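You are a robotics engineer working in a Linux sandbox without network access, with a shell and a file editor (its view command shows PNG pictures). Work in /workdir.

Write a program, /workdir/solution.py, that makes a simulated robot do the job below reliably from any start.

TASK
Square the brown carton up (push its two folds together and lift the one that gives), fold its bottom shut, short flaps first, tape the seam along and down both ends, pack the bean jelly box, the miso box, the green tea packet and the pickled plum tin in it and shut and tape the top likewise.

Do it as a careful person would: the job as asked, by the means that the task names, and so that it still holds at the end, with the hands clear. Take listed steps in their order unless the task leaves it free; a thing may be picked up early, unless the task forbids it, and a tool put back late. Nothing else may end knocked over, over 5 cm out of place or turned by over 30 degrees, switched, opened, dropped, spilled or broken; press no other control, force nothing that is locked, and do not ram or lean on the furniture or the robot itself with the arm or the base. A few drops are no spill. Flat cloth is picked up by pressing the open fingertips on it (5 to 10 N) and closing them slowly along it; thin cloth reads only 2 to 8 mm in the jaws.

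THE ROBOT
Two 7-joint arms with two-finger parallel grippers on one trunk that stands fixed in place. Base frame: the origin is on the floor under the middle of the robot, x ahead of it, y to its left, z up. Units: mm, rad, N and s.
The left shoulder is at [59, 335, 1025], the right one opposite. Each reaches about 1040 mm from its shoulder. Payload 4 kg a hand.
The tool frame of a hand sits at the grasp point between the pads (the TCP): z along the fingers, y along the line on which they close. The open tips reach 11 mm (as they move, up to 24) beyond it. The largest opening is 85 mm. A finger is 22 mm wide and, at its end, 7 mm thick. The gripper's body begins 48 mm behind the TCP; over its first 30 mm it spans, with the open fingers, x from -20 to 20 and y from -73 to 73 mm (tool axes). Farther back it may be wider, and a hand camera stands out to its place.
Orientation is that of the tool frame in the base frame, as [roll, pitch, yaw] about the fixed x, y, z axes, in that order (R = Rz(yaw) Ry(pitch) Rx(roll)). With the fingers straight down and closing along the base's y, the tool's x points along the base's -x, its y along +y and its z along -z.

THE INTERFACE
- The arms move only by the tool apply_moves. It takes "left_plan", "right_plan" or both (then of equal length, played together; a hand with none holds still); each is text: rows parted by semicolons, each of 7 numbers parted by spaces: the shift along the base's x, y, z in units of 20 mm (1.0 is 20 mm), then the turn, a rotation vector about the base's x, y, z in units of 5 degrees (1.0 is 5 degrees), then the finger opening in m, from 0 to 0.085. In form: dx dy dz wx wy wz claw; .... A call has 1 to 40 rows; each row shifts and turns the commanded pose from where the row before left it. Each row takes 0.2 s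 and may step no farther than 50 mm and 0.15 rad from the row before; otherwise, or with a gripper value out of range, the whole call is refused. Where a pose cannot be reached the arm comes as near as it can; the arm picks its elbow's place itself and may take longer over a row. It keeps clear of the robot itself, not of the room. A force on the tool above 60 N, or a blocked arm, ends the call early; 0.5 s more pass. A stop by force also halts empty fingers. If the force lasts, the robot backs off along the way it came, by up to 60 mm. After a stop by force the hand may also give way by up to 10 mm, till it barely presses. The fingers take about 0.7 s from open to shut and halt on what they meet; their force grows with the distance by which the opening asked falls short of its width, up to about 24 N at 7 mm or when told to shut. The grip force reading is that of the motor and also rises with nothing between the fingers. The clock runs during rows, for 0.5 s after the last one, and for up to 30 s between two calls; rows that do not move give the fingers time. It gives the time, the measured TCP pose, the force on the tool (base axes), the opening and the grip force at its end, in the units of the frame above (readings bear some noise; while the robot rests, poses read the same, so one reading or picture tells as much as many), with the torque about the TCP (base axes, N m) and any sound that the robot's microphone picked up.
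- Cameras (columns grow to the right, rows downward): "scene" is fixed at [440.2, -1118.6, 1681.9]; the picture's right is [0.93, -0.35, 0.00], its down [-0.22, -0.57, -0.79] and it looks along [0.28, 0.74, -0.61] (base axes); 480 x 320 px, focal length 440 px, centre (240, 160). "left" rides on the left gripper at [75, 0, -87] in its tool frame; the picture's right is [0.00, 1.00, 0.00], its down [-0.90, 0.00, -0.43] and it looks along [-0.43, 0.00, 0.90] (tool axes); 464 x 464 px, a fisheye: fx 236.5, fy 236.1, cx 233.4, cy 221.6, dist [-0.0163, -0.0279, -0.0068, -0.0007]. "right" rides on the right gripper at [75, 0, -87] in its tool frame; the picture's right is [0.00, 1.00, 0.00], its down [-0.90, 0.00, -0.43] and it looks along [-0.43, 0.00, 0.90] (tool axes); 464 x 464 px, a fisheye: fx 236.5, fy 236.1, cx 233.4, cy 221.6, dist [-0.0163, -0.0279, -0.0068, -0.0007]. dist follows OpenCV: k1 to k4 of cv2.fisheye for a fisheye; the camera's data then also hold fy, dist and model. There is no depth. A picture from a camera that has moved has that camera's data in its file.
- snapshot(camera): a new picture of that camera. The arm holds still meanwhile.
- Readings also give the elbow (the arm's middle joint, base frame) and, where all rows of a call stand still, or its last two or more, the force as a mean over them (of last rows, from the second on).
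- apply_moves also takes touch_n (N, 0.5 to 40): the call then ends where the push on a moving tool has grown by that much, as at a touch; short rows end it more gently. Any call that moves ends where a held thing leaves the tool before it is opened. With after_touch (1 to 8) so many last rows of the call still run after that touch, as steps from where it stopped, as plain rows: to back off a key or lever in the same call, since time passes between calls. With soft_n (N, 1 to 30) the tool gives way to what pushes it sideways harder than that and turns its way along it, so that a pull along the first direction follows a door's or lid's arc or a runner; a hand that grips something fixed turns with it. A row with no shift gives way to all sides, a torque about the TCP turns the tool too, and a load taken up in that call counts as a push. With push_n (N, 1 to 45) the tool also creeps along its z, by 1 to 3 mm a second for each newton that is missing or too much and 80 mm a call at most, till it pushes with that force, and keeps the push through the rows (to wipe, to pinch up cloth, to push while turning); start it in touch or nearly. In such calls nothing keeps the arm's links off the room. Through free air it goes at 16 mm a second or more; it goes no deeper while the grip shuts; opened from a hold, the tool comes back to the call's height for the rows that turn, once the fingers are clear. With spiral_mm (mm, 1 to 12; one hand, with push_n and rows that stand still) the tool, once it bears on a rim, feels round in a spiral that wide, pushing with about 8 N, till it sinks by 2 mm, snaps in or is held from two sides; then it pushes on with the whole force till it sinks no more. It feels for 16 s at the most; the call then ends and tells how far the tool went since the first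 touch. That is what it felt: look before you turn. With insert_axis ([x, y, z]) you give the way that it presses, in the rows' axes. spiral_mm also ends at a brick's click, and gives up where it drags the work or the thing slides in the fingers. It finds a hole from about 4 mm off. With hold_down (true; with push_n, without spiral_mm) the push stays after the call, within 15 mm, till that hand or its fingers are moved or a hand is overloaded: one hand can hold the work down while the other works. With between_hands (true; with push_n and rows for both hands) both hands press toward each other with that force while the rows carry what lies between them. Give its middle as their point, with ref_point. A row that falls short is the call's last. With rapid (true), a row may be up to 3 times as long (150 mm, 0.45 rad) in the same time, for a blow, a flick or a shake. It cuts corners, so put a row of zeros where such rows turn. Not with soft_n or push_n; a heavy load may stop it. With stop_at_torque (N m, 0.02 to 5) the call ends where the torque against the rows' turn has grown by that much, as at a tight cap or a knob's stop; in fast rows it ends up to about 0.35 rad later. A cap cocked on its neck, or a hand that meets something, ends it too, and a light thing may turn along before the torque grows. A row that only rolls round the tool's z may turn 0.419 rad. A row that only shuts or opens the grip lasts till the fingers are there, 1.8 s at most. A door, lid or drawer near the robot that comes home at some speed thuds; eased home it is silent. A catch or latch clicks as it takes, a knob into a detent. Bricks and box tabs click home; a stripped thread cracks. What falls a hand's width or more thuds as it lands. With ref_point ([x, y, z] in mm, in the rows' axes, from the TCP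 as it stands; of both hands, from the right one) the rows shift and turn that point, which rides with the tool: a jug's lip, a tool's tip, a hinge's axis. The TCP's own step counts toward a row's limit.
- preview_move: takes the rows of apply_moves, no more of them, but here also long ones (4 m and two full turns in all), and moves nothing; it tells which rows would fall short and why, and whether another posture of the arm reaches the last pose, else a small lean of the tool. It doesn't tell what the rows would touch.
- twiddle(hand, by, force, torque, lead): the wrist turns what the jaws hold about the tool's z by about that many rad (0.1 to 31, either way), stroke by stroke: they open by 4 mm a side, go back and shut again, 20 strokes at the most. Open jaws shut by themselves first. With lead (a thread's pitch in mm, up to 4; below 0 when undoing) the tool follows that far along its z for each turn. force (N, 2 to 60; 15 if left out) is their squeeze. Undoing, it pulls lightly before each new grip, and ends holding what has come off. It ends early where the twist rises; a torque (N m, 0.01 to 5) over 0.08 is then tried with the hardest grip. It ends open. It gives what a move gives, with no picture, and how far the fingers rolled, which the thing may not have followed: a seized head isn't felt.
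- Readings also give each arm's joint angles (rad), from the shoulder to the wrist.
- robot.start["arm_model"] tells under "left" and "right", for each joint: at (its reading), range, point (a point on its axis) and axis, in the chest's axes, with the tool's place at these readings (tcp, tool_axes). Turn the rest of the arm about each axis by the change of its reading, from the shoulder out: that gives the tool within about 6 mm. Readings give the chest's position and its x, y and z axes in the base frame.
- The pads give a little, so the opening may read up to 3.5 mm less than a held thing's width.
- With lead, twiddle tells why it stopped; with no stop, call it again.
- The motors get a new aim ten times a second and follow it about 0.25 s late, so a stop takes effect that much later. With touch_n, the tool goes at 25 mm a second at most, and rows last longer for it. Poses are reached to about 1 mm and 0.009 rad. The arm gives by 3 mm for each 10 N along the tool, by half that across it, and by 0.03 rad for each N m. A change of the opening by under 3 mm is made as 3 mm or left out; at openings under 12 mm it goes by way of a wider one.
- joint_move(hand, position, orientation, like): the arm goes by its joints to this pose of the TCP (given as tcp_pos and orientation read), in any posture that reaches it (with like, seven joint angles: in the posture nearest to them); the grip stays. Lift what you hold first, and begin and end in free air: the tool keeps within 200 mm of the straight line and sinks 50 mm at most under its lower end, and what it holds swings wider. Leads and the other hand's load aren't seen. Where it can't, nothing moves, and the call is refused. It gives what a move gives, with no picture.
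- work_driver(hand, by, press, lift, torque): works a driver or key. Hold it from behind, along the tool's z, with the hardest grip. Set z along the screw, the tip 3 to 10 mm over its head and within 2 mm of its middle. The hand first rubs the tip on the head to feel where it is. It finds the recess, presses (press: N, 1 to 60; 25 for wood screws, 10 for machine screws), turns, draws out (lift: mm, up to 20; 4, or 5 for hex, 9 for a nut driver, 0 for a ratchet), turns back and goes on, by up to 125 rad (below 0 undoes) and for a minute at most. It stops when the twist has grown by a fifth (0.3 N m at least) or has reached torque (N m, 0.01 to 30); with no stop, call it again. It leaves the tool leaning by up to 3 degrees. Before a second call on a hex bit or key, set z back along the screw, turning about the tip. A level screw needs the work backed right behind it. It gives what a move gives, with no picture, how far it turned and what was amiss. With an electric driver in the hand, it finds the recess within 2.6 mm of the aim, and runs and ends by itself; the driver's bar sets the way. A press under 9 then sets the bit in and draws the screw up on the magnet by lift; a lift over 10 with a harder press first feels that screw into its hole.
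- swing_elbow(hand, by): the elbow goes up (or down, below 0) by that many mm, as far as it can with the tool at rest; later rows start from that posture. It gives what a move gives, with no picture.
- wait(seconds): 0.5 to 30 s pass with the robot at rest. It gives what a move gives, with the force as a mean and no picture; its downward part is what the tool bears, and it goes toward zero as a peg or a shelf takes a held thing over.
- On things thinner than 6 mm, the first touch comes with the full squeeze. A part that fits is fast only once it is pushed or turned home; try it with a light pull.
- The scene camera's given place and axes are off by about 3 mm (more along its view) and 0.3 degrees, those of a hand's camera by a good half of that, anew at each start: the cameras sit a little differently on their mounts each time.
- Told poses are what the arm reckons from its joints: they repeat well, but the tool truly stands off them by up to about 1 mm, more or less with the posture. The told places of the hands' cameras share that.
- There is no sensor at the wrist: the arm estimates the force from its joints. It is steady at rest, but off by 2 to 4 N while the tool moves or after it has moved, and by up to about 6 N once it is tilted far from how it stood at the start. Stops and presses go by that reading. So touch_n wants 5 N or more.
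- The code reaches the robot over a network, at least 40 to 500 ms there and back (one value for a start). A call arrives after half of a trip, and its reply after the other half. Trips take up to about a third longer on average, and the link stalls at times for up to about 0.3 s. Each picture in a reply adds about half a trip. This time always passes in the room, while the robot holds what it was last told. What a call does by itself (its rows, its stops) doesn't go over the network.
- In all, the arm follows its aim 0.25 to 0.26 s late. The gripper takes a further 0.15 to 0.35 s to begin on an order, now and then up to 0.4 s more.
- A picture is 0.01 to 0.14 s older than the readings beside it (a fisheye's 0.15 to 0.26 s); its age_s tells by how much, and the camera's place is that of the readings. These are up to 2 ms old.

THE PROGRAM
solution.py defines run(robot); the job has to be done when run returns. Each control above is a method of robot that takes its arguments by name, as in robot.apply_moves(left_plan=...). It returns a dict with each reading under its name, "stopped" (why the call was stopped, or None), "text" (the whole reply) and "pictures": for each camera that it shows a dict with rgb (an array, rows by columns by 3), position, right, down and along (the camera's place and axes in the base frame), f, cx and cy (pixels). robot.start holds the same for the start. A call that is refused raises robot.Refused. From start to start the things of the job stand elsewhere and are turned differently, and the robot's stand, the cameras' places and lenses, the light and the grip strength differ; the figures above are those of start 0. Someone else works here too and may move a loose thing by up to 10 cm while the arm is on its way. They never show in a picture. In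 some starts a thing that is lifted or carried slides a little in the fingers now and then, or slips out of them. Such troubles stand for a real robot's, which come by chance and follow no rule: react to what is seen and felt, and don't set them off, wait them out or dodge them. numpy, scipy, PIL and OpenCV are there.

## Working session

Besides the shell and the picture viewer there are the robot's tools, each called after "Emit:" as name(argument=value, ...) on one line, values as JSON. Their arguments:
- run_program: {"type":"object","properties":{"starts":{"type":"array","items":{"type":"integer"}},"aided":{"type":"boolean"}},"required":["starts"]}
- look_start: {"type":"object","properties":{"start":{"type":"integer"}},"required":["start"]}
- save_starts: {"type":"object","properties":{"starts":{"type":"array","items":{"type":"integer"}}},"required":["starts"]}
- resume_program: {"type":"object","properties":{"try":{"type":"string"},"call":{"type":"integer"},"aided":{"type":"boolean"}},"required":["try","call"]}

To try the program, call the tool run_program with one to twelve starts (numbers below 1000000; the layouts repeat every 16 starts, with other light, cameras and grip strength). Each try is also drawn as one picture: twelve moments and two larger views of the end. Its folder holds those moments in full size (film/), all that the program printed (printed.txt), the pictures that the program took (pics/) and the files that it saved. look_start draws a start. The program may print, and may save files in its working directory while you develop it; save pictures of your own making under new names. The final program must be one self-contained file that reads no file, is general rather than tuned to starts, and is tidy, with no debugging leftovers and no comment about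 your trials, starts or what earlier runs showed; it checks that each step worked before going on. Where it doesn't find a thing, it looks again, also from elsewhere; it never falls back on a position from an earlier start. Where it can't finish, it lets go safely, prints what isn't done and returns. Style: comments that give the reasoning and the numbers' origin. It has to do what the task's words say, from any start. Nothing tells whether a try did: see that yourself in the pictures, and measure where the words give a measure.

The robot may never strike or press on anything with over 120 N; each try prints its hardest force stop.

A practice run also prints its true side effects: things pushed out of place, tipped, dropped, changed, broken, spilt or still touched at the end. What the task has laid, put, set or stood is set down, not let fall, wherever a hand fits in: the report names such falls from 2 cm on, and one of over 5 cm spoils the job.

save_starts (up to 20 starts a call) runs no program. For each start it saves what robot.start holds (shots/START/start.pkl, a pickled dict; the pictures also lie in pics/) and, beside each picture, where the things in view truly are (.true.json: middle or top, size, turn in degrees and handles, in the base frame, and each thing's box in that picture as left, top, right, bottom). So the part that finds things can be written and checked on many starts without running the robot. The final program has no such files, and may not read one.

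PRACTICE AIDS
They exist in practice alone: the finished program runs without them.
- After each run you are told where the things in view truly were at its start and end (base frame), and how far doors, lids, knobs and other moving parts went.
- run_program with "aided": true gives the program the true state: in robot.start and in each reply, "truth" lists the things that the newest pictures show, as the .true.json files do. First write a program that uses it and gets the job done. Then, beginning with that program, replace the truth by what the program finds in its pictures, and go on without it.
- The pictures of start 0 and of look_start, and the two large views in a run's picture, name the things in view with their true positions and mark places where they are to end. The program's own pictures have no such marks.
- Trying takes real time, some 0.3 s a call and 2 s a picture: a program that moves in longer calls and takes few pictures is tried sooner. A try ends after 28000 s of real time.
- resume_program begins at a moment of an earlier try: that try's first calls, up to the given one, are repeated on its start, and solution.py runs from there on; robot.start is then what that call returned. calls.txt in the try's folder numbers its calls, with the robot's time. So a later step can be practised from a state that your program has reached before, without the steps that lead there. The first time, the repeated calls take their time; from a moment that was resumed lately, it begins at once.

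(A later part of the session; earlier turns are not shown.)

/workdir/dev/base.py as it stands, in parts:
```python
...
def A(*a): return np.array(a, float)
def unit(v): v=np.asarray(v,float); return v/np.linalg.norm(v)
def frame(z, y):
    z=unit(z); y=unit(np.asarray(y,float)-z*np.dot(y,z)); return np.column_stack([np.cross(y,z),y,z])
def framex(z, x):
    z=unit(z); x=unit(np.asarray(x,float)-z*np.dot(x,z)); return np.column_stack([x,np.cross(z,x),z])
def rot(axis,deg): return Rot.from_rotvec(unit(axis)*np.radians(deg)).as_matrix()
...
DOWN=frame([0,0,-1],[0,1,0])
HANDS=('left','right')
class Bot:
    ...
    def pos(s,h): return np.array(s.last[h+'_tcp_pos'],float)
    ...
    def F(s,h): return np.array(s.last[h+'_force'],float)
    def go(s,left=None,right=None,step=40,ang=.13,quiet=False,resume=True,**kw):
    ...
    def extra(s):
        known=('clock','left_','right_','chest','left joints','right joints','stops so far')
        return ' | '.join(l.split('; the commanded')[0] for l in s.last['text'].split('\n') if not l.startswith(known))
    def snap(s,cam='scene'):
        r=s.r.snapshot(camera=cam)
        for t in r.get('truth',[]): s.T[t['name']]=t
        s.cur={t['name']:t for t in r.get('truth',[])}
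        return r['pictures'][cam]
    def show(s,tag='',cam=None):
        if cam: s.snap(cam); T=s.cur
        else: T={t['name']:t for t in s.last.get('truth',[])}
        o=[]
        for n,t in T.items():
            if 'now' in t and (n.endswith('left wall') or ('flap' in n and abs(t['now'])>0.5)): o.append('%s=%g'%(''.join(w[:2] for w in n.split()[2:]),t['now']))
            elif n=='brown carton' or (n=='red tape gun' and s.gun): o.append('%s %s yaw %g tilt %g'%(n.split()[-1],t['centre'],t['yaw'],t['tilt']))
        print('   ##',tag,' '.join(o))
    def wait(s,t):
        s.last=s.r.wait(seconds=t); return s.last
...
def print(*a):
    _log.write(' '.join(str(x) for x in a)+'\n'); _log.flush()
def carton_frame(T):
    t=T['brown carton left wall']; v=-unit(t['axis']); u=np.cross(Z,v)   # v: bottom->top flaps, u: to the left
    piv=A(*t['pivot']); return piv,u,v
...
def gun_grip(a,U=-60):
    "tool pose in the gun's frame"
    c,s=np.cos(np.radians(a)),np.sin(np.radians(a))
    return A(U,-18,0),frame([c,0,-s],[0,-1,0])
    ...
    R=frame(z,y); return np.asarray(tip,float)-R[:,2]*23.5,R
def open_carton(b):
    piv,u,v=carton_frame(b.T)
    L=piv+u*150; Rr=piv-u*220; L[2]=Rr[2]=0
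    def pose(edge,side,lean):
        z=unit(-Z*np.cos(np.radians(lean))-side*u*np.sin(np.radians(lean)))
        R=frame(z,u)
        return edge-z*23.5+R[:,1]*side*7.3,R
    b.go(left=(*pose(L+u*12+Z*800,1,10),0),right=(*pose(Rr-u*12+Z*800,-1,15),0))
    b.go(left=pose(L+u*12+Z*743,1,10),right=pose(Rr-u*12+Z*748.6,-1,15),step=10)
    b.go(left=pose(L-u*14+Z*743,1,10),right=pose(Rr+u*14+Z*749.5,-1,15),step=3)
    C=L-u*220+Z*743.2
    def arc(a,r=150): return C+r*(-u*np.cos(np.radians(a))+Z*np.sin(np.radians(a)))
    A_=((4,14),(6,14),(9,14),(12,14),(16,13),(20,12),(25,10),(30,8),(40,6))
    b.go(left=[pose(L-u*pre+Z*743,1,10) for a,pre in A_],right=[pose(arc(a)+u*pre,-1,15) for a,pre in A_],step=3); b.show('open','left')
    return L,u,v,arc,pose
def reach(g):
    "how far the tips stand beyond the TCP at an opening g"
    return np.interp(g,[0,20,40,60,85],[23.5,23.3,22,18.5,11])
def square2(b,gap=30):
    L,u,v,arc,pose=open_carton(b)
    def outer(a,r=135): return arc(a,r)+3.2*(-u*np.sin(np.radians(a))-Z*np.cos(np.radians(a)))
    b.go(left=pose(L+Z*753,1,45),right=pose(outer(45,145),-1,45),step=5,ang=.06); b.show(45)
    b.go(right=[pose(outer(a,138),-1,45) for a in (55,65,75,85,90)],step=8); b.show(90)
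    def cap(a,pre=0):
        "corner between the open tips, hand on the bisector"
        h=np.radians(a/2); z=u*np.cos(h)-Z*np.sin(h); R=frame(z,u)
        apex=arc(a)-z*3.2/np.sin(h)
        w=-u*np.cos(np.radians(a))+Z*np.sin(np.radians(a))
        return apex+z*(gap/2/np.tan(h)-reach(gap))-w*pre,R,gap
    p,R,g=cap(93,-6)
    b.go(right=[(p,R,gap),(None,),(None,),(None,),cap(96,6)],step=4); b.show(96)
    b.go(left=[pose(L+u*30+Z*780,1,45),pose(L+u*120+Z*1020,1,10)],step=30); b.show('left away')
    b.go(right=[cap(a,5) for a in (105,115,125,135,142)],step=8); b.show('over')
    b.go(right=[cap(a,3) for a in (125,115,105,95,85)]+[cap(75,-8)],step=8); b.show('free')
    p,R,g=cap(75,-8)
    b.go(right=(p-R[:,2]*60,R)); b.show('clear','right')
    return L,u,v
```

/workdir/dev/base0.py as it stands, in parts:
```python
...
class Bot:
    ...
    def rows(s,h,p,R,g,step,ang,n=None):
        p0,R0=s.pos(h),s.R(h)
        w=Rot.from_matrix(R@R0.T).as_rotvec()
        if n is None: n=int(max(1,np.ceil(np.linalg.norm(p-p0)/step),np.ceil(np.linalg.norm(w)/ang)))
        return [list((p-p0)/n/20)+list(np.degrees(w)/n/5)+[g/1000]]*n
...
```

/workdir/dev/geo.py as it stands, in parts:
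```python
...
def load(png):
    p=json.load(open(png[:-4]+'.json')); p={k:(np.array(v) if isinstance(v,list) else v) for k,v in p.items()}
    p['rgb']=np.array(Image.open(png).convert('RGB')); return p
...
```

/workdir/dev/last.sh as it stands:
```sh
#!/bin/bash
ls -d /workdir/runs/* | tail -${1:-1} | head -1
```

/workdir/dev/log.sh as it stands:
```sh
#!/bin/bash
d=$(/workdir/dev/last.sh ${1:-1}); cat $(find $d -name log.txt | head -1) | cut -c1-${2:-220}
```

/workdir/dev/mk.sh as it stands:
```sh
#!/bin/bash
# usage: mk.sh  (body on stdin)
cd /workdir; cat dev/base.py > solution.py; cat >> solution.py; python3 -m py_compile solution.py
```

```bash
cd /workdir
cat >> dev/base.py <<'EOF'
class Arm:
    "batched kinematics"
    def __init__(s,start,h):
        m=start['arm_model'][h]; C=np.array(start['chest position'],float); CR=Rot.from_matrix(np.array(start['chest axes'],float).T).as_matrix()
        s.at=np.array(m['at']); s.lo,s.hi=np.array(m['range']).T; s.P=np.array(m['point'])@CR.T+C
        s.ax=np.array(m['axis'])@CR.T; s.ax/=np.linalg.norm(s.ax,axis=1)[:,None]; s.tcp=CR@np.array(m['tcp'])+C
        s.R0=CR@Rot.from_matrix(np.array(m['tool_axes']).T).as_matrix()
        s.K=np.array([np.cross(np.eye(3),a) for a in s.ax]); s.K2=s.K@s.K
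    def fk(s,q):
        n=len(q); R=np.tile(np.eye(3),(n,1,1)); t=np.zeros((n,3)); P=np.empty((n,7,3)); Ax=np.empty((n,7,3)); d=q-s.at; sn,cs=np.sin(d),1-np.cos(d)
        for i in range(7):
            P[:,i]=R@s.P[i]+t; Ax[:,i]=R@s.ax[i]
            R=R@(np.eye(3)+sn[:,i,None,None]*s.K[i]+cs[:,i,None,None]*s.K2[i]); t=P[:,i]-R@s.P[i]
        return R@s.tcp+t,R@s.R0,P,Ax
    def step(s,q,p,R,n=2,damp=1e-4):
        for k in range(n+1):
            p1,R1,P,Ax=s.fk(q)
            e=np.concatenate([(p-p1)/1000,Rot.from_matrix(R@R1.transpose(0,2,1)).as_rotvec()*.3],1)
            if k==n: return q,np.linalg.norm(e,axis=1)*1000,p1,R1,P
            J=np.concatenate([np.cross(Ax,p1[:,None]-P)/1000,Ax*.3],2)
            dq=(J@np.linalg.solve(J.transpose(0,2,1)@J+damp*np.eye(6),e[...,None]))[...,0]
            q=q+dq*np.minimum(1,.6/(np.abs(dq).max(1,keepdims=True)+1e-9))
    def solve(s,p,R,n=160,seed=0):
        q=np.random.default_rng(seed).uniform(s.lo,s.hi,(n,7)); q[:,0]*=.6; q[:,1]=np.abs(q[:,1])
        q,e,*_=s.step(q,p,R,25,1e-3); q=(q+np.pi)%(2*np.pi)-np.pi
        return q[(e<2)&(q>s.lo).all(1)&(q<s.hi).all(1)&(q[:,1]>0)]
    def balls(s,p,R,P):
        up=P[:,1,None]+(P[:,3]-P[:,1])[:,None]*A(.25,.5,.75,1)[:,None]; fo=P[:,3,None]+(P[:,5]-P[:,3])[:,None]*A(.25,.5,.75,1)[:,None]
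        return np.concatenate([up,fo,p[:,None]+np.einsum('nij,kj->nki',R,HAND[:,:3])],1)
HAND=A((0,0,-245,48),(0,0,-190,48),(0,0,-130,42),(45,30,-152,38),(45,-30,-152,38),(75,0,-98,28),(-35,0,-100,28),(0,40,-65,32),(0,-40,-65,32))
RAD=np.r_[55,55,55,65,50,50,50,55,HAND[:,3]]
def dense(poses,step=50,ang=.2):
    out=[poses[0][:2]]
    for w in poses[1:]:
        p0,R0=out[-1]; p,R=w[:2]; rv=Rot.from_matrix(R@R0.T).as_rotvec(); n=int(max(1,np.ceil(np.linalg.norm(p-p0)/step),np.ceil(np.linalg.norm(rv)/ang)))
        out+=[(p0+(p-p0)*k/n,Rot.from_rotvec(rv*k/n).as_matrix()@R0) for k in range(1,n+1)]
    return out
WALL=[A(0,-1,0),-575.]
def margin(arm,q,e,p,R,P,other=None):
    B=arm.balls(p,R,P)
    m={'reach':20-5*e,'joint':np.minimum(q-arm.lo-A(0,0,0,.25,0,0,0),arm.hi-q).min(1)*200,'wall':(B@WALL[0]-WALL[1]-RAD).min(1),'table':(B[:,:10,2]-RAD[:10]-790).min(1),'wrist':np.abs(q[:,5])*300}
    m['reach']=np.where(e<2,200,m['reach'])
    if other is not None: m['other']=(np.linalg.norm(B[:,:,None]-other[None,None],axis=3)-RAD[:,None]-RAD).min((1,2))
    return m
def plan(arm,poses,q0=None,other=None,only=False):
    D=dense(poses); q=arm.solve(*D[0]) if not only else np.zeros((0,7))
    if q0 is not None: q=np.vstack([q,arm.step(np.array([q0]),*D[0],12,1e-3)[0]])
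    if not len(q): return -999,None,{}
    first=q; M={}
    for p,R in D:
        st=arm.step(q,p,R,3); q=st[0]
        for k,v in margin(arm,*st,other).items(): M[k]=np.minimum(M.get(k,1e9),v)
    sc=np.min(list(M.values()),0); cost=np.minimum(sc,70)-(3*np.abs(first-q0).sum(1) if q0 is not None else 0); i=cost.argmax()
    return sc[i],first[i],{k:int(v[i]) for k,v in M.items()}
def setup(b,h,poses):
    "joint move to the first pose in a posture that suits the whole path"
    if not hasattr(b,'arm'): b.arm={k:Arm(b.r.start if 'arm_model' in b.r.start else pickle.loads(START),k) for k in HANDS}
    o=HANDS[h=='left']; pq=b.arm[o].fk(np.array([b.last[o+'_joint angles']])); other=b.arm[o].balls(*pq[:3])[0]
    sc,q,m=plan(b.arm[h],poses,np.array(b.last[h+'_joint angles']),other); print('plan',h,int(sc),np.round(q,2).tolist(),m)
    p,R=poses[0][:2]
    b.last=b.r.joint_move(hand=h,position=p.tolist(),orientation=Rot.from_matrix(R).as_euler('xyz').tolist(),like=q.tolist())
    b.cmd[h]=(p,R); print('  jm',b.last['clock'],b.pos(h)-p,b.last[h+'_joint angles'],b.extra()[:200])
def pick(b,h,options):
    "best of several paths"
    if not hasattr(b,'arm'): b.arm={k:Arm(b.r.start,k) for k in HANDS}
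    res=[plan(b.arm[h],o,np.array(b.last[h+'_joint angles'])) for o in options]; print('options',[int(r[0]) for r in res])
    return options[int(np.argmax([r[0] for r in res]))]
EOF
python3 - <<'EOF'
import pickle
s=pickle.load(open('/workdir/shots/4/start.pkl','rb')); print([k for k in s if k!='pictures'])
EOF
```

```text
['stopped', 'text', 'clock', 'left_tcp_pos', 'left_orientation', 'left_force', 'left_wrist_torque', 'left_finger_gap', 'left_finger_force', 'left_joint angles', 'left_elbow', 'right_tcp_pos', 'right_orientation', 'right_force', 'right_wrist_torque', 'right_finger_gap', 'right_finger_force', 'right_joint angles', 'right_elbow', 'chest position', 'chest axes', 'arm_model']
```

```bash
cd /workdir; python3 - <<'EOF'
import pickle
st=pickle.load(open('/workdir/shots/4/start.pkl','rb'))
s=open('dev/base.py').read()
i=s.index("def square2"); j=s.index("class Arm:")
s=s[:i]+s[j:]
i=s.index("def open_carton"); j=s.index("def reach(g)")
s=s[:i]+s[j:]
s=s.replace("Arm(b.r.start if 'arm_model' in b.r.start else pickle.loads(START),k)","Arm(START,k)").replace("Arm(b.r.start,k)","Arm(START,k)")
s+="START="+repr({k:st[k] for k in('arm_model','chest position','chest axes')})+"\n"
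s+='''def cs(a): return np.cos(np.radians(a)),np.sin(np.radians(a))
def square(b,gap=36,hl=743,hr=748.6):
    piv,u,v=carton_frame(b.T); L=piv+u*150; L[2]=0; Rr=L-u*370; C=L-u*220+Z*743.2
    def pose(edge,side,lean,c):
        z=unit(-Z*cs(lean)[0]-side*u*cs(lean)[1]); R=frame(z,u)
        return edge-z*23.5+R[:,1]*side*7.3,frame(z,u*c)
    def arc(a,r=150): return C+r*(-u*cs(a)[0]+Z*cs(a)[1])
    def outer(a,r=135): return arc(a,r)+3.2*(-u*cs(a)[1]-Z*cs(a)[0])
    def cap(a,pre,c):
        h=max(a/2,35); z=u*cs(h)[0]-Z*cs(h)[1]; bis=u*cs(a/2)[0]-Z*cs(a/2)[1]; w=-u*cs(a)[0]+Z*cs(a)[1]
        mid=arc(a)+bis*((gap/2*cs(a/2)[0]-3.2)/cs(a/2)[1])
        return mid-z*reach(gap)-w*pre,frame(z,u*c),gap
    ol=[[pose(L+u*12+Z*850,1,10,c),pose(L+Z*743,1,10,c),pose(L+Z*753,1,45,c),pose(L+u*60+Z*900,1,30,c)] for c in(1,-1)]
    orr=[[pose(Rr+Z*850,-1,15,c),pose(Rr+Z*748,-1,15,c),pose(arc(40),-1,15,c),pose(arc(45),-1,45,c)]+[cap(a,0,c) for a in(45,90,135)] for c in(1,-1)]
    l=pick(b,'left',ol); r=pick(b,'right',orr); cl=1 if l is ol[0] else -1; cr=1 if r is orr[0] else -1
    setup(b,'left',l); setup(b,'right',r)
    lp=lambda e,lean=10:pose(e,1,lean,cl); rp=lambda e,lean=15:pose(e,-1,lean,cr)
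    b.go(left=(*lp(L+u*12+Z*790),0),right=(*rp(Rr-u*12+Z*790),0),step=15)
    b.go(left=lp(L+u*12+Z*hl),right=rp(Rr-u*12+Z*hr),step=10)
    b.go(left=lp(L-u*14+Z*hl),right=rp(Rr+u*14+Z*(hr+.9)),step=3)
    A_=((4,14),(6,14),(9,14),(12,14),(16,13),(20,12),(25,10),(30,8),(40,6))
    b.go(left=[lp(L-u*pre+Z*hl) for a,pre in A_],right=[rp(arc(a)+u*pre) for a,pre in A_],step=3); b.show('open','left')
    b.go(left=lp(L+Z*753,45),right=rp(outer(45,140),45),step=5,ang=.06); b.show(45)
    b.go(right=[rp(outer(a),45) for a in (55,65,75,85,90,75,60,45,35)],step=10); b.show('rest')
    p,R,g=cap(39,0,cr)
    b.go(right=[rp(outer(35)-u*50,45),(p-R[:,2]*30-u*30,R,gap),(None,),(None,),(None,),(p-u*20,R)],step=15)
    b.go(right=[cap(a,pre,cr) for a,pre in((39,0),(50,2),(60,3),(70,4),(80,5),(90,6),(97,7))],step=8); b.show(97)
    b.go(left=[lp(L+u*30+Z*780,45),lp(L+u*100+Z*1000,20)],step=30); b.show('left away')
    b.go(right=[cap(a,5,cr) for a in (105,115,125,135,142)],step=8); b.show('over')
    b.go(right=[cap(a,3,cr) for a in (125,115,105,95,85)]+[cap(78,-8,cr)],step=8); b.show('free')
    p,R,g=cap(78,-8,cr); b.go(right=(p-R[:,2]*80,R)); b.show('clear','scene')
def turn(b,c0,u,half,z1,sense,gap=60,sq=7,shift=np.zeros(3),yaw=0):
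    "quarter turn about u through c0, between both hands; ends with the axis at height z1"
    v=np.cross(u,Z); Q=lambda t:rot(u,90*sense*t)
    def pose(side,beta,phi,c,t,d,k=0):
        out=rot(u,phi)@Z; z=-(side*u*cs(beta)[0]+out*cs(beta)[1]); R=framex(z,side*u)
        Y_=rot(Z,yaw*k)@Q(t); return c+Y_@(side*u*(half+d)-z*reach(gap)+R[:,0]*11),Y_@R
    top=A(c0[0],c0[1],905); c1=A(c0[0],c0[1],z1)+shift
    def path(side,beta,phi):
        P=lambda *a:pose(side,beta,phi,*a)
        return [P(c0+Z*130,0,50),P(c0,0,30),P(c0,0,-sq),P(top,0,-sq)]+[P(top+shift*t,t,-sq,t) for t in np.linspace(0,1,13)[1:]]+[P(c1,1,-sq,1),P(c1,1,30,1),P(c1+Z*130,1,50,1)]
    W={}
    for h,side in(('left',1),('right',-1)):
        W[h]=pick(b,h,[path(side,be,sense*ph) for be in(45,) for ph in(-75,-60,-45,-30,-15)]); setup(b,h,W[h])
    l,r=W['left'],W['right']
    b.go(left=(*l[1],gap),right=(*r[1],gap),step=25); b.go(left=l[2],right=r[2],step=5)
    b.go(left=l[3:-3],right=r[3:-3],step=15); b.show('turned','scene')
    b.go(left=l[-3],right=r[-3],step=5); b.show('down'); b.go(left=l[-2:],right=r[-2:],step=15); b.show('off','scene')
'''
open('dev/base.py','w').write(s)
EOF
dev/mk.sh <<'EOF'
def run(robot):
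    b=Bot(robot); b.snap('right'); b.snap('left')
    square(b); b.snap('right')
    T=b.T; l,r=A(*T['brown carton left wall']['centre']),A(*T['brown carton right wall']['centre'])
    _,u,v=carton_frame(T)
    turn(b,(l+r)/2,u,113.2,740+126.5,1)
EOF
```

```text
(no output)
```

Emit:
run_program(starts=[4], aided=true)

```text
start 4: the program ran to its end; ended at 98 s after 31 calls; force stops 0; side effects: none; picture: runs/015_start4/film.png
truly, at the start (base frame, mm): brown carton middle [657.0, -30.0, 742.0], turned -94.0 degrees; bean jelly box middle [741.0, 259.0, 758.0], turned -91.0 degrees; brown carton inside top [613.0, -27.0, 818.0], turned -94.0 degrees; miso box middle [664.0, 301.0, 764.0], turned -91.0 degrees; green tea packet middle [582.0, 302.0, 762.0], turned -91.0 degrees; pickled plum tin middle [618.0, 205.0, 765.0], turned -91.0 degrees; brown carton back bottom flap middle [558.0, -173.0, 751.0], turned to 0.0 degrees (shut 90.0, open 0.0); brown carton front bottom flap middle [569.0, -24.0, 742.0], turned to 0.0 degrees (shut 90.0, open 0.0); brown carton back wall middle [647.0, -180.0, 751.0], turned to 178.0 degrees (shut 90.0, open 0.0); green tray middle [659.0, 261.0, 747.0], turned -91.0 degrees; brown carton left bottom flap middle [575.0, 11.0, 748.0], turned to 0.0 degrees (shut 90.0, open 0.0); brown carton left wall middle [660.0, 5.0, 748.0], turned to 2.0 degrees (shut 90.0, open 0.0); brown carton back top flap middle [735.0, -186.0, 751.0], turned to 0.0 degrees (shut 90.0, open 0.0); brown carton front top flap middle [746.0, -36.0, 742.0], turned to 0.0 degrees (shut 90.0, open 0.0); brown carton left top flap middle [745.0, -1.0, 748.0], turned to 0.0 degrees (shut 90.0, open 0.0); red tape gun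 middle [705.0, -434.0, 769.0], turned -8.0 degrees
truly, at the end (base frame, mm): brown carton middle [582.0, -36.0, 866.0], turned -93.0 degrees; bean jelly box middle [741.0, 259.0, 758.0], turned -91.0 degrees; brown carton inside top [659.0, -41.0, 911.0], turned -93.0 degrees; miso box middle [664.0, 301.0, 764.0], turned -91.0 degrees; green tea packet middle [582.0, 302.0, 762.0], turned -91.0 degrees; pickled plum tin middle [620.0, 194.0, 770.0], turned -41.0 degrees; brown carton left bottom flap middle [665.0, 71.0, 951.0], turned to 0.0 degrees (shut 90.0, open 0.0); brown carton right bottom flap middle [652.0, -152.0, 951.0], turned to -0.0 degrees (shut 90.0, open 0.0); brown carton left wall middle [665.0, 71.0, 866.0], turned to 89.9 degrees (shut 90.0, open 0.0); brown carton right wall middle [652.0, -152.0, 866.0], turned to 89.9 degrees (shut 90.0, open 0.0); brown carton back bottom flap middle [735.0, -45.0, 955.0], turned to 0.0 degrees (shut 90.0, open 0.0); brown carton front bottom flap middle [582.0, -36.0, 955.0], turned to 0.3 degrees (shut 90.0, open 0.0); brown carton left top flap middle [665.0, 71.0, 782.0], turned to 0.0 degrees (shut 90.0, open 0.0); brown carton right top flap middle [652.0, -152.0, 782.0], turned to -0.0 degrees (shut 90.0, open 0.0); brown carton back wall middle [735.0, -45.0, 866.0], turned to 90.1 degrees (shut 90.0, open 0.0); green tray middle [659.0, 261.0, 747.0], turned -91.0 degrees
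truly, parts that move: brown carton back bottom flap turns from 90 (shut) to 0 (open) degrees: 0 at the start, 0 to 0 on the way, 0 at the end; brown carton front bottom flap turns from 90 (shut) to 0 (open) degrees: 0 at the start, 0 to 0.3 on the way, 0.3 at the end; brown carton back wall turns from 90 (shut) to 0 (open) degrees: 178 at the start, 45 to 178 on the way, 90.1 at the end; brown carton left bottom flap turns from 90 (shut) to 0 (open) degrees: 0 at the start, 0 to 0 on the way, 0 at the end; brown carton left wall turns from 90 (shut) to 0 (open) degrees: 2 at the start, 2 to 135 on the way, 89.9 at the end; brown carton back top flap turns from 90 (shut) to 0 (open) degrees: 0 at the start, 0 to 1.5 on the way, 1.5 at the end; brown carton front top flap turns from 90 (shut) to 0 (open) degrees: 0 at the start, 0 to 0.2 on the way, 0.2 at the end; brown carton left top flap turns from 90 (shut) to 0 (open) degrees: 0 at the start, 0 to 0 on the way, 0 at the end
```

```bash
cd /workdir; dev/log.sh 1 260
```

```text
options [60, 60]
options [85, 114]
plan left 60 [0.16, 0.95, -0.28, 0.96, 0.06, 1.21, -0.27] {'reach': 200, 'joint': 134, 'wall': 68, 'table': 60, 'wrist': 268, 'other': 182}
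  jm 9.8 [ 0.  -0.4  0.4] [0.168, 0.946, -0.265, 0.962, 0.045, 1.206, -0.262] 
plan right 39 [-0.38, 0.87, -0.58, 1.26, 0.2, 1.08, -0.18] {'reach': 200, 'joint': 163, 'wall': 571, 'table': 114, 'wrist': 261, 'other': 39}
  jm 18.2 [-0.1 -0.1 -0.2] [-0.384, 0.876, -0.586, 1.262, 0.199, 1.08, -0.175] 
 19.9 L [667.1 102.8 811.9] err [-0.4  0.4 -0.2] 0.4deg F [-1.3 -0.7  0.3] gap 0.0 19.3 el [ 412  277 1249] 
 19.9 R [ 637.9 -314.5  810.8] err [-0.1 -0.4  0.1] 0.3deg F [-1.3 -0.3  1. ] gap 0.0 20.4 el [ 373 -466 1271] 
 21.5 L [667.1 102.8 764.9] err [-0.2  0.5 -0.5] 0.3deg F [-0.3 -0.1  0.9] gap 0.0 19.4 el [ 425  274 1226] 
 21.5 R [ 637.9 -314.5  769.4] err [-0.4  0.5  0.3] 0.3deg F [-1.8 -0.1 -0.5] gap 0.0 19.8 el [ 387 -471 1248] 
 23.9 L [665.3  76.9 764.9] err [ 2.7 10.9  0.4] 1.0deg F [-1.1 13.4  0.2] gap 0.0 20.1 el [ 423  257 1223] 
 23.9 R [ 639.7 -288.6  770.3] err [  0.5 -11.1  -0.1] 1.1deg F [ -3.5 -13.1   1.4] gap 0.0 20.4 el [ 391 -456 1252] 
 31.9 L [665.8  84.9 764.9] err [1.7 4.8 1.4] 0.4deg F [-0.2  7.8  1. ] gap 0.0 19.4 el [ 424  262 1225] 
 31.9 R [ 641.6 -261.6  860.4] err [-0.3 -4.6  0.5] 0.4deg F [-2.2 -5.6  1.5] gap 0.0 20.4 el [ 366 -431 1294] 
   ## open lewa=39.9
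 35.1 L [667.  101.4 764.5] err [ 0.7  4.1 -0.3] 0.4deg F [-0.3  6.3 -1.3] gap 0.0 19.2 el [ 444  439 1154] 
 35.1 R [ 641.5 -262.6  851.4] err [ 0.3 -4.9  1.8] 0.3deg F [-3.7 -7.3  3.3] gap 0.0 20.3 el [ 354 -568 1209] 
   ## 45 lewa=42.3
 41.5 R [ 640.7 -273.7  829.5] err [-1.1 -0.2 -0.2] 0.2deg F [-3.4 -0.4 -0.3] gap 0.0 20.0 el [ 357 -575 1193] 
   ## rest lewa=37.4
 44.8 R [ 642.  -255.5  836.6] err [  1.6 -10.6   2.4] 1.0deg F [ -4.6 -13.8   7.7] gap 37.1 3.2 el [ 353 -600 1158] 
 50.1 R [ 650.8 -129.5  893.1] err [-0.2  1.8  7. ] 0.4deg F [-1.5 -2.8 10.7] gap 38.1 5.2 el [ 382 -470 1257] 
   ## 97 lewa=96.6
 52.9 L [ 673.5  194.3 1019.6] err [-1.  -0.5  0.8] 0.3deg F [-1.3  0.4  0.5] gap 0.0 19.4 el [ 373  368 1302] 
   ## left away lewa=97.3
     (resume after row 12 )
 58.2 R [657.6 -32.2 850.9] err [ 2.8 -2.1 16.8] 0.8deg F [-5.8 -6.4 23.8] gap 38.1 5.5 el [ 405 -302 1265] 
   ## over lewa=135
     (resume after row 4 )
 64.2 R [ 647.5 -176.6  901. ] err [-0.   0.3  0.2] 0.2deg F [-3.4 -1.2  2.2] gap 34.7 0.0 el [ 367 -538 1222] 
   ## free lewa=85.3
 65.5 R [ 643.2 -238.6  951.3] err [ 0.1 -0.6  0.5] 0.2deg F [-2.6 -0.4  1.1] gap 34.7 0.0 el [ 338 -561 1240] 
   ## clear carton [660.0, -35.0, 742.0] yaw -93 tilt 0 lewa=85.3
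options [16, -77, -301, -444, -556]
plan left 16 [-0.1, 0.84, 0.02, 1.99, -2.1, 1.23, 1.11] {'reach': 200, 'joint': 44, 'wall': 144, 'table': 16, 'wrist': 224, 'other': 336}
  jm 73.8 [-0.   0.2 -0.8] [-0.101, 0.843, 0.012, 1.995, -2.103, 1.232, 1.112] 
options [14, 23, -86, -256, -384]
plan right 23 [-0.84, 0.93, -0.88, 2.02, -1.91, 0.44, 1.07] {'reach': 200, 'joint': 23, 'wall': 753, 'table': 50, 'wrist': 24, 'other': 339}
  jm 80.7 [ 0. -0.  0.] [-0.799, 0.885, -0.81, 2.018, -1.89, 0.503, 1.026] 
 82.5 L [663.7 122.6 819.9] err [ 2.1 -3.5 18.4] 1.8deg F [-1.3 -3.8 27.9] gap 58.9 0.1 el [ 434  352 1216] 
 82.5 R [ 644.6 -205.   821.2] err [-0.3  0.2  0. ] 0.2deg F [-2.6 -1.5  1.2] gap 59.5 0.1 el [ 366 -562 1195] 
 84.7 L [661.5  85.6 819.9] err [ 2.1  8.  -0.1] 0.7deg F [-1.   8.  -0.3] gap 60.8 1.2 el [ 446  337 1190] 
 84.7 R [ 646.8 -168.1  821.2] err [ 1.3 -7.1 -0.2] 0.6deg F [ -5.1 -10.6   2.5] gap 60.5 0.9 el [ 385 -530 1199] 
 91.5 L [668.   85.2 910.1] err [ 0.4  8.9 -2.1] 0.4deg F [-0.3  9.6  0.8] gap 60.8 1.9 el [ 437  302 1210] 
 91.5 R [ 654.  -168.5  909.6] err [ 0.2 -5.5 -0.7] 0.4deg F [ -3.1 -11.   -0.3] gap 60.5 2.1 el [ 448 -483 1084] 
   ## turned carton [583.0, -36.0, 904.0] yaw -93 tilt 91 lewa=90
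 94.5 L [668.   85.2 871.6] err [0.9 8.8 0.2] 0.4deg F [0.3 9.9 3.4] gap 60.8 3.8 el [ 443  301 1196] 
 94.5 R [ 654.  -168.5  871.1] err [ 1.  -5.9  1.1] 0.3deg F [ -3.5 -10.6   2.3] gap 60.8 1.9 el [ 449 -487 1062] 
   ## down carton [583.0, -36.0, 866.0] yaw -93 tilt 90 lewa=89.9 batofl=1.5
     (resume after row 3 )
 98.2 L [ 671.4  142.1 1001.6] err [ 0.3  0.3 -0.2] 0.4deg F [-0.8  0.2 -1. ] gap 59.2 0.0 el [ 426  336 1231] 
 98.2 R [ 650.6 -225.4 1001.1] err [0.2 0.2 0.5] 0.1deg F [-1.5 -1.   0.8] gap 59.5 0.0 el [ 440 -479 1127] 
   ## off carton [582.0, -36.0, 866.0] yaw -93 tilt 90 lewa=89.9
```

```bash
cd /workdir; tail -n 3 runs/015_start4/calls.txt; cat >> dev/base.py <<'EOF'
def box_frame(b):
    T=b.T; l,r=A(*T['brown carton left wall']['centre']),A(*T['brown carton right wall']['centre'])
    u=unit((l-r)*A(1,1,0)); return (l+r)/2,u,np.cross(u,Z)
def flap_pose(H,out,phi,r,lean,xs,off=0):
    "closed tip on the outer face of a flap hinged at H (inner face), folded inward by phi"
    c,s=cs(phi); pt=H+r*(Z*c-out*s)+(3.2+off)*(out*c+Z*s)
    z=-Z*cs(lean)[0]-out*cs(lean)[1]; R=framex(z,xs); n=out*c+Z*s
    inw=unit(-out-z*(z@-out)); w=abs(R[:,0]@inw)*11+abs(R[:,1]@inw)*7.3
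    return pt-z*23.5-inw*w*np.clip((n@-inw)*4,-1,1),R
EOF
dev/mk.sh <<'EOF'
def run(robot):
    b=Bot(robot); b.snap('scene'); c,u,v=box_frame(b); print(c,u,b.T['brown carton left bottom flap'],b.T['brown carton back bottom flap'])
    W={}
    for h,side in(('left',1),('right',-1)):
        H=c+side*u*110; H[2]=913
        def path(xs): 
            P=lambda phi,r=55,off=0:flap_pose(H,side*u,phi,r,20,xs,off)
            return [(P(0,55,30)[0]+Z*80,P(0)[1]),P(0,55,20)]+[P(a) for a in(0,15,30,45,60,75,90)]+[P(a,45) for a in (105,120,135,150,165)]
        W[h]=pick(b,h,[path(side*u)]); setup(b,h,W[h])
    l,r=W['left'],W['right']
    b.go(left=(*l[1],0),right=(*r[1],0),step=20)
    for k in(5,8,10,11,12,13):
        k0={5:2,8:6,10:9}.get(k,k)
        b.go(left=l[k0:k+1],right=r[k0:k+1],step=8); b.show(k)
    b.go(left=(l[-1][0]+Z*200+u*30,l[-1][1]),right=(r[-1][0]+Z*200-u*30,r[-1][1]),step=15); b.show('free','scene'); b.snap('right')
EOF
```

```text
29 95.6 s apply_moves
30 98.2 s apply_moves
31 98.3 s snapshot
```

Emit:
resume_program(try="runs/015_start4", call=31, aided=true)

```text
start 4: the program ran to its end; ended at 117 s after 13 calls; force stops 0; side effects: none; picture: runs/016_start4/film.png
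truly, at the start (base frame, mm): brown carton middle [657.0, -30.0, 742.0], turned -94.0 degrees; bean jelly box middle [741.0, 259.0, 758.0], turned -91.0 degrees; brown carton inside top [613.0, -27.0, 818.0], turned -94.0 degrees; miso box middle [664.0, 301.0, 764.0], turned -91.0 degrees; green tea packet middle [582.0, 302.0, 762.0], turned -91.0 degrees; pickled plum tin middle [618.0, 205.0, 765.0], turned -91.0 degrees; brown carton back bottom flap middle [558.0, -173.0, 751.0], turned to 0.0 degrees (shut 90.0, open 0.0); brown carton front bottom flap middle [569.0, -24.0, 742.0], turned to 0.0 degrees (shut 90.0, open 0.0); brown carton back wall middle [647.0, -180.0, 751.0], turned to 178.0 degrees (shut 90.0, open 0.0); green tray middle [659.0, 261.0, 747.0], turned -91.0 degrees; brown carton left bottom flap middle [575.0, 11.0, 748.0], turned to 0.0 degrees (shut 90.0, open 0.0); brown carton left wall middle [660.0, 5.0, 748.0], turned to 2.0 degrees (shut 90.0, open 0.0); brown carton back top flap middle [735.0, -186.0, 751.0], turned to 0.0 degrees (shut 90.0, open 0.0); brown carton front top flap middle [746.0, -36.0, 742.0], turned to 0.0 degrees (shut 90.0, open 0.0); brown carton left top flap middle [745.0, -1.0, 748.0], turned to 0.0 degrees (shut 90.0, open 0.0); red tape gun middle [705.0, -434.0, 769.0], turned -8.0 degrees
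truly, at the end (base frame, mm): brown carton middle [582.0, -35.0, 866.0], turned -93.0 degrees; bean jelly box middle [741.0, 259.0, 758.0], turned -91.0 degrees; brown carton inside top [658.0, -39.0, 911.0], turned -93.0 degrees; miso box middle [664.0, 301.0, 764.0], turned -91.0 degrees; green tea packet middle [582.0, 302.0, 762.0], turned -91.0 degrees; pickled plum tin middle [620.0, 194.0, 770.0], turned -41.0 degrees; brown carton left bottom flap middle [662.0, 33.0, 919.0], turned to 80.6 degrees (shut 90.0, open 0.0); brown carton right bottom flap middle [655.0, -115.0, 919.0], turned to 81.7 degrees (shut 90.0, open 0.0); brown carton front bottom flap middle [582.0, -35.0, 955.0], turned to 0.3 degrees (shut 90.0, open 0.0); brown carton back bottom flap middle [735.0, -46.0, 955.0], turned to 0.0 degrees (shut 90.0, open 0.0); brown carton right wall middle [653.0, -152.0, 866.0], turned to 88.8 degrees (shut 90.0, open 0.0); brown carton left wall middle [664.0, 71.0, 866.0], turned to 88.8 degrees (shut 90.0, open 0.0); brown carton back wall middle [735.0, -46.0, 866.0], turned to 91.2 degrees (shut 90.0, open 0.0); brown carton right top flap middle [652.0, -152.0, 782.0], turned to -0.0 degrees (shut 90.0, open 0.0); brown carton left top flap middle [664.0, 71.0, 782.0], turned to 0.0 degrees (shut 90.0, open 0.0); brown carton back top flap middle [734.0, -46.0, 778.0], turned to 0.9 degrees (shut 90.0, open 0.0)
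truly, parts that move: brown carton back bottom flap turns from 90 (shut) to 0 (open) degrees: 0 at the start, 0 to 0 on the way, 0 at the end; brown carton front bottom flap turns from 90 (shut) to 0 (open) degrees: 0 at the start, 0 to 0.3 on the way, 0.3 at the end; brown carton back wall turns from 90 (shut) to 0 (open) degrees: 178 at the start, 45 to 178 on the way, 91.2 at the end; brown carton left bottom flap turns from 90 (shut) to 0 (open) degrees: 0 at the start, 0 to 155.1 on the way, 80.6 at the end; brown carton left wall turns from 90 (shut) to 0 (open) degrees: 2 at the start, 2 to 135 on the way, 88.8 at the end; brown carton back top flap turns from 90 (shut) to 0 (open) degrees: 0 at the start, 0 to 1.5 on the way, 0.9 at the end; brown carton front top flap turns from 90 (shut) to 0 (open) degrees: 0 at the start, 0 to 0.8 on the way, 0.8 at the end; brown carton left top flap turns from 90 (shut) to 0 (open) degrees: 0 at the start, 0 to 0 on the way, 0 at the end
```

```bash
cd /workdir; dev/log.sh 1 360
```

```text
[658.5 -40.5 866. ] [0.1 1.  0. ] {'name': 'brown carton left bottom flap', 'centre': [665.0, 71.0, 951.0], 'handles': [[689.0, 70.0, 981.0]], 'moves': 'turns', 'axis': [1.0, -0.06, 0.0], 'pivot': [665.0, 71.0, 913.0], 'now': 0.0, 'shut_open': [90.0, 0.0]} {'name': 'brown carton back bottom flap', 'centre': [735.0, -45.0, 955.0], 'handles': [[733.0, -81.0, 9
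options [59]
plan left 59 [0.27, 0.84, 0.37, 0.58, -0.63, 1.73, -1.64] {'reach': 200, 'joint': 59, 'wall': 205, 'table': 236, 'wrist': 386, 'other': 225}
  jm 100.5 [-0.3  0.7  0.6] [0.258, 0.834, 0.342, 0.592, -0.611, 1.723, -1.641] 
options [71]
plan right 71 [-0.34, 1.01, -1.5, 0.82, -2.33, -1.69, 0.92] {'reach': 200, 'joint': 71, 'wall': 641, 'table': 219, 'wrist': 393, 'other': 194}
  jm 102.7 [ 0.4  0.1 -0.1] [-0.346, 1.011, -1.491, 0.82, -2.339, -1.684, 0.923] 
104.3 L [667.3 110.8 986.3] err [ 0.2  0.1 -0.1] 0.3deg F [-0.7  1.   0.7] gap 0.0 19.8 el [ 360  237 1303] 
104.3 R [ 649.7 -191.8  986.3] err [-0.4 -0.2 -0.5] 0.2deg F [-1.8  0.5  0.6] gap 0.0 18.4 el [ 397 -485 1222] 
106.7 L [663.8  51.1 972.5] err [1.2 3.1 0.5] 0.3deg F [0.  7.  1.5] gap 0.0 15.4 el [ 361  209 1291] 
106.7 R [ 653.2 -132.1  972.5] err [ 0.8 -3.2  0.9] 0.3deg F [-2.3 -5.6  1.8] gap 0.0 15.1 el [ 415 -446 1219] 
   ## 5 carton [583.0, -35.0, 866.0] yaw -93 tilt 90 ribofl=42 lebofl=43 lewa=89.5
108.9 L [661.6  12.1 942. ] err [ 0.5 -0.1  1.8] 0.1deg F [-0.2  1.1  2.9] gap 0.0 15.0 el [ 364  186 1278] 
108.9 R [655.4 -93.1 942. ] err [-0.  -0.4  2.4] 0.1deg F [-1.8 -1.4  3. ] gap 0.0 15.4 el [ 430 -421 1203] 
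   ## 8 carton [583.0, -35.0, 866.0] yaw -93 tilt 90 ribofl=86.9 lebofl=87.6 lewa=89.5
110.3 L [662.4  26.5 919.1] err [-0.6 -3.7  2.2] 0.4deg F [-1.5 -3.9  3.2] gap 0.0 15.2 el [ 365  190 1277] 
110.3 R [ 654.6 -107.5  919.1] err [-0.7  3.5  2.2] 0.4deg F [0.3 1.9 2.4] gap 0.0 14.7 el [ 430 -436 1194] 
   ## 10 carton [582.0, -35.0, 866.0] yaw -93 tilt 90 ribofl=113.7 lebofl=113.1 lewa=89.5 frtofl=0.8
111.3 L [662.8  33.  909.3] err [-0.7 -3.8  1.5] 0.4deg F [-1.6 -3.7  1.8] gap 0.0 15.0 el [ 368  192 1276] 
111.3 R [ 654.2 -114.   909.3] err [-0.9  3.5  1.3] 0.4deg F [-0.4  4.7  2.1] gap 0.0 15.1 el [ 429 -444 1189] 
   ## 11 carton [582.0, -35.0, 866.0] yaw -93 tilt 90 ribofl=128.4 lebofl=126.9 lewa=89.5 frtofl=0.8
112.3 L [663.3  41.8 901.5] err [-0.8 -3.8  0.6] 0.5deg F [-1.8 -4.8  1.3] gap 0.0 15.6 el [ 370  196 1275] 
112.3 R [ 653.7 -122.8  901.5] err [-0.8  3.9  0.8] 0.4deg F [-1.7  3.   1.6] gap 0.0 15.2 el [ 429 -451 1186] 
   ## 12 carton [582.0, -35.0, 866.0] yaw -93 tilt 90 lebofl=141.1 ribofl=142.4 lewa=89.5 frtofl=0.8
113.4 L [663.9  52.3 896.2] err [-1.3 -4.6 -0. ] 0.4deg F [-1.7 -5.2 -0.2] gap 0.0 15.2 el [ 371  200 1276] 
113.4 R [ 653.1 -133.3  896.2] err [-0.9  4.   1.2] 0.5deg F [-0.8  3.7  0.8] gap 0.0 15.1 el [ 427 -460 1184] 
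   ## 13 carton [582.0, -35.0, 866.0] yaw -93 tilt 90 lebofl=155.1 ribofl=156.1 lewa=89.2 frtofl=0.8
117.0 L [ 665.7   82.3 1096.2] err [-0.7 -0.3  0.1] 0.2deg F [-0.4 -1.   0. ] gap 0.0 19.6 el [ 378  242 1285] 
117.0 R [ 651.3 -163.3 1096.2] err [-0.   0.6  0.5] 0.2deg F [-1.8  0.2  0.3] gap 0.0 18.1 el [ 394 -413 1265] 
   ## free carton [582.0, -35.0, 866.0] yaw -93 tilt 90 lebofl=80.6 ribofl=81.7 lewa=88.8 frtofl=0.8
```

```bash
cd /workdir; tail -n 2 runs/016_start4/calls.txt; cat >> dev/base.py <<'EOF'
def long_flaps(b,c,u,v,top,g=50):
    def on(out,along,phi,r): 
        H=c+out*75+u*along; H[2]=top; k,s=cs(phi); return H+r*(Z*k-out*s)+3.2*(out*k+Z*s)
    def lp(phi,rho,cam,off=np.zeros(3),out=-v):
        R0=frame(-Z*cs(35)[0]-u*cs(35)[1],out); R=rot(np.cross(Z,out),rho)@R0
        low=R[:,0]*-np.sign(R[2,0]); p=on(out,65,phi,50)+off-R[:,2]*reach(g)-R[:,1]*g/2-low*11
        return p,frame(R[:,2],R[:,1]*cam),g
    def rp(phi,roll,off=np.zeros(3),out=v):
        z=-Z*cs(40)[0]+u*cs(40)[1]; R=frame(z,out); low=R[:,0]*-np.sign(R[2,0]); wy,wx=(7.3,11) if roll%180==0 else (11,7.3)
        return on(out,15,phi,58)+off-z*23.5+out*wy-low*wx,R@rot(Z,roll),0
    PH=(0,15,30,45,60,75,85,90)
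    l=pick(b,'left',[[lp(0,20,k,Z*90-v*20),lp(0,20,k,-v*15)]+[lp(a,20*min(1,(90-a)/30),k) for a in PH]+[lp(90,0,k,-Z*7)] for k in(1,-1)]); setup(b,'left',l)
    r=pick(b,'right',[[rp(0,k,Z*70+v*20),rp(0,k,v*15)]+[rp(min(90,a*1.1),k) for a in PH]+[rp(90,k,-Z*3)] for k in(0,90,180,270)]); setup(b,'right',r)
    b.go(left=l[1],right=r[1],step=15); b.go(left=l[2:6],right=r[2:6],step=8); b.show(45); b.go(left=l[6:],right=r[6:],step=8); b.show('shut','scene')
    p,R=r[-1][:2]; b.go(right=[(p+Z*30,R),(p+Z*100-u*150,R)]); b.wait(1); print(b.F('left')); b.show('held','scene')
def take_gun(b,a=90,U=-45):
    t=b.T['red tape gun']; G=rot(Z,t['yaw']); O=A(*t['centre']); grip=gun_grip(a,U); p,R=O+G@grip[0],G@grip[1]
    setup(b,'right',[(p+Z*180,R),(p,R)]); b.gun=True
    b.go(right=[(p+Z*40,R,55)]); b.go(right=(p,R),step=10); b.go(right=[(None,None,0)]*3); b.show('grip','right')
    b.go(right=[(p+Z*30,R),(p+Z*220,R)],step=10); b.show('lifted','right'); return grip
EOF
dev/mk.sh <<'EOF'
def run(robot):
    b=Bot(robot); b.snap('scene'); c,u,v=box_frame(b); print(c,u)
    long_flaps(b,c,u,v,917)
    b.T.setdefault('red tape gun',{'centre':[705,-434,769],'yaw':-8})
    take_gun(b)
EOF
```

```text
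43 117.1 s snapshot
44 117.3 s snapshot
```

Emit:
resume_program(try="runs/016_start4", call=44, aided=true)

```text
start 4: the program crashed; ended at 129 s after 3 calls; force stops 0; side effects: none; picture: runs/017_start4/film.png
truly, at the start (base frame, mm): brown carton middle [657.0, -30.0, 742.0], turned -94.0 degrees; bean jelly box middle [741.0, 259.0, 758.0], turned -91.0 degrees; brown carton inside top [613.0, -27.0, 818.0], turned -94.0 degrees; miso box middle [664.0, 301.0, 764.0], turned -91.0 degrees; green tea packet middle [582.0, 302.0, 762.0], turned -91.0 degrees; pickled plum tin middle [618.0, 205.0, 765.0], turned -91.0 degrees; brown carton back bottom flap middle [558.0, -173.0, 751.0], turned to 0.0 degrees (shut 90.0, open 0.0); brown carton front bottom flap middle [569.0, -24.0, 742.0], turned to 0.0 degrees (shut 90.0, open 0.0); brown carton back wall middle [647.0, -180.0, 751.0], turned to 178.0 degrees (shut 90.0, open 0.0); green tray middle [659.0, 261.0, 747.0], turned -91.0 degrees; brown carton left bottom flap middle [575.0, 11.0, 748.0], turned to 0.0 degrees (shut 90.0, open 0.0); brown carton left wall middle [660.0, 5.0, 748.0], turned to 2.0 degrees (shut 90.0, open 0.0); brown carton back top flap middle [735.0, -186.0, 751.0], turned to 0.0 degrees (shut 90.0, open 0.0); brown carton front top flap middle [746.0, -36.0, 742.0], turned to 0.0 degrees (shut 90.0, open 0.0); brown carton left top flap middle [745.0, -1.0, 748.0], turned to 0.0 degrees (shut 90.0, open 0.0); red tape gun middle [705.0, -434.0, 769.0], turned -8.0 degrees
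truly, at the end (base frame, mm): brown carton middle [582.0, -35.0, 866.0], turned -93.0 degrees; bean jelly box middle [741.0, 259.0, 758.0], turned -91.0 degrees; brown carton inside top [658.0, -39.0, 911.0], turned -93.0 degrees; miso box middle [664.0, 301.0, 764.0], turned -91.0 degrees; green tea packet middle [582.0, 302.0, 762.0], turned -91.0 degrees; pickled plum tin middle [620.0, 194.0, 770.0], turned -41.0 degrees; brown carton front bottom flap middle [582.0, -35.0, 955.0], turned to 0.3 degrees (shut 90.0, open 0.0); brown carton right bottom flap middle [655.0, -115.0, 919.0], turned to 81.7 degrees (shut 90.0, open 0.0); brown carton left bottom flap middle [662.0, 33.0, 919.0], turned to 80.6 degrees (shut 90.0, open 0.0); brown carton back bottom flap middle [735.0, -46.0, 955.0], turned to 0.0 degrees (shut 90.0, open 0.0); brown carton right wall middle [653.0, -152.0, 866.0], turned to 88.8 degrees (shut 90.0, open 0.0); brown carton left wall middle [664.0, 71.0, 866.0], turned to 88.8 degrees (shut 90.0, open 0.0); brown carton back wall middle [735.0, -46.0, 866.0], turned to 91.2 degrees (shut 90.0, open 0.0); brown carton right top flap middle [652.0, -152.0, 782.0], turned to -0.0 degrees (shut 90.0, open 0.0); brown carton front top flap middle [582.0, -35.0, 778.0], turned to 0.8 degrees (shut 90.0, open 0.0); brown carton left top flap middle [664.0, 71.0, 782.0], turned to 0.0 degrees (shut 90.0, open 0.0)
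truly, parts that move: brown carton back bottom flap turns from 90 (shut) to 0 (open) degrees: 0 at the start, 0 to 0 on the way, 0 at the end; brown carton front bottom flap turns from 90 (shut) to 0 (open) degrees: 0 at the start, 0 to 0.3 on the way, 0.3 at the end; brown carton back wall turns from 90 (shut) to 0 (open) degrees: 178 at the start, 90.1 to 178 on the way, 91.2 at the end; brown carton left bottom flap turns from 90 (shut) to 0 (open) degrees: 0 at the start, 0 to 155.1 on the way, 80.6 at the end; brown carton left wall turns from 90 (shut) to 0 (open) degrees: 2 at the start, 2 to 89.9 on the way, 88.8 at the end; brown carton back top flap turns from 90 (shut) to 0 (open) degrees: 0 at the start, 0 to 1.1 on the way, 0.9 at the end; brown carton front top flap turns from 90 (shut) to 0 (open) degrees: 0 at the start, 0 to 0.8 on the way, 0.8 at the end; brown carton left top flap turns from 90 (shut) to 0 (open) degrees: 0 at the start, 0 to 0 on the way, 0 at the end
Traceback (most recent call last):
  File "solution.py", line 263, in run
    long_flaps(b,c,u,v,917)
    ~~~~~~~~~~^^^^^^^^^^^^^
  File "solution.py", line 253, in long_flaps
    r=pick(b,'right',[[rp(0,k,Z*70+v*20),rp(0,k,v*15)]+[rp(min(90,a*1.1),k) for a in PH]+[rp(90,k,-Z*3)] for k in(0,90,180,270)]); setup(b,'right',r)
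                                                                                                                                   ~~~~~^^^^^^^^^^^^^
  File "solution.py", line 176, in setup
    b.last=b.r.joint_move(hand=h,position=p.tolist(),orientation=Rot.from_matrix(R).as_euler('xyz').tolist(),like=q.tolist())
           ~~~~~~~~~~~~~~^^^^^^^^^^^^^^^^^^^^^^^^^^^^^^^^^^^^^^^^^^^^^^^^^^^^^^^^^^^^^^^^^^^^^^^^^^^^^^^^^^^^^^^^^^^^^^^^^^^^
Refused: it found no way there; nothing moved
```

```bash
cd /workdir; dev/log.sh 1 300; tail -n 2 $(dev/last.sh)/calls.txt
```

```text
[658.5 -40.5 866. ] [0. 1. 0.]
options [144, 144]
plan left 144 [0.29, 0.38, 0.05, 1.49, -0.7, 0.94, 1.81] {'reach': 200, 'joint': 144, 'wall': 195, 'table': 246, 'wrist': 222, 'other': 155}
  jm 129.0 [-0.3  0.3  0.1] [0.257, 0.38, -0.002, 1.478, -0.672, 0.935, 1.789] 
options [-62, -62, -62, -62]
plan right -62 [0.16, 1.2, -1.49, -0.03, -2.34, -1.71, 1.2] {'reach': -51, 'joint': -62, 'wall': 616, 'table': 208, 'wrist': 355, 'other': 121}
45 117.5 s snapshot
46 129.0 s joint_move
```

```bash
cd /workdir; python3 - <<'EOF'
s=open('dev/base.py').read()
s=s.replace("z=-Z*cs(40)[0]+u*cs(40)[1]; R=frame(z,out)","z=-Z*cs(58)[0]+u*cs(58)[1]; R=frame(z,out)").replace("rp(0,k,Z*70+v*20)","rp(0,k,Z*60+v*10-u*60)")
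open('dev/base.py','w').write(s)
EOF
dev/mk.sh <<'EOF'
def run(robot):
    b=Bot(robot); b.snap('scene'); c,u,v=box_frame(b); print(c,u)
    long_flaps(b,c,u,v,917)
    b.T.setdefault('red tape gun',{'centre':[705,-434,769],'yaw':-8})
    take_gun(b)
EOF
```

```text
(no output)
```

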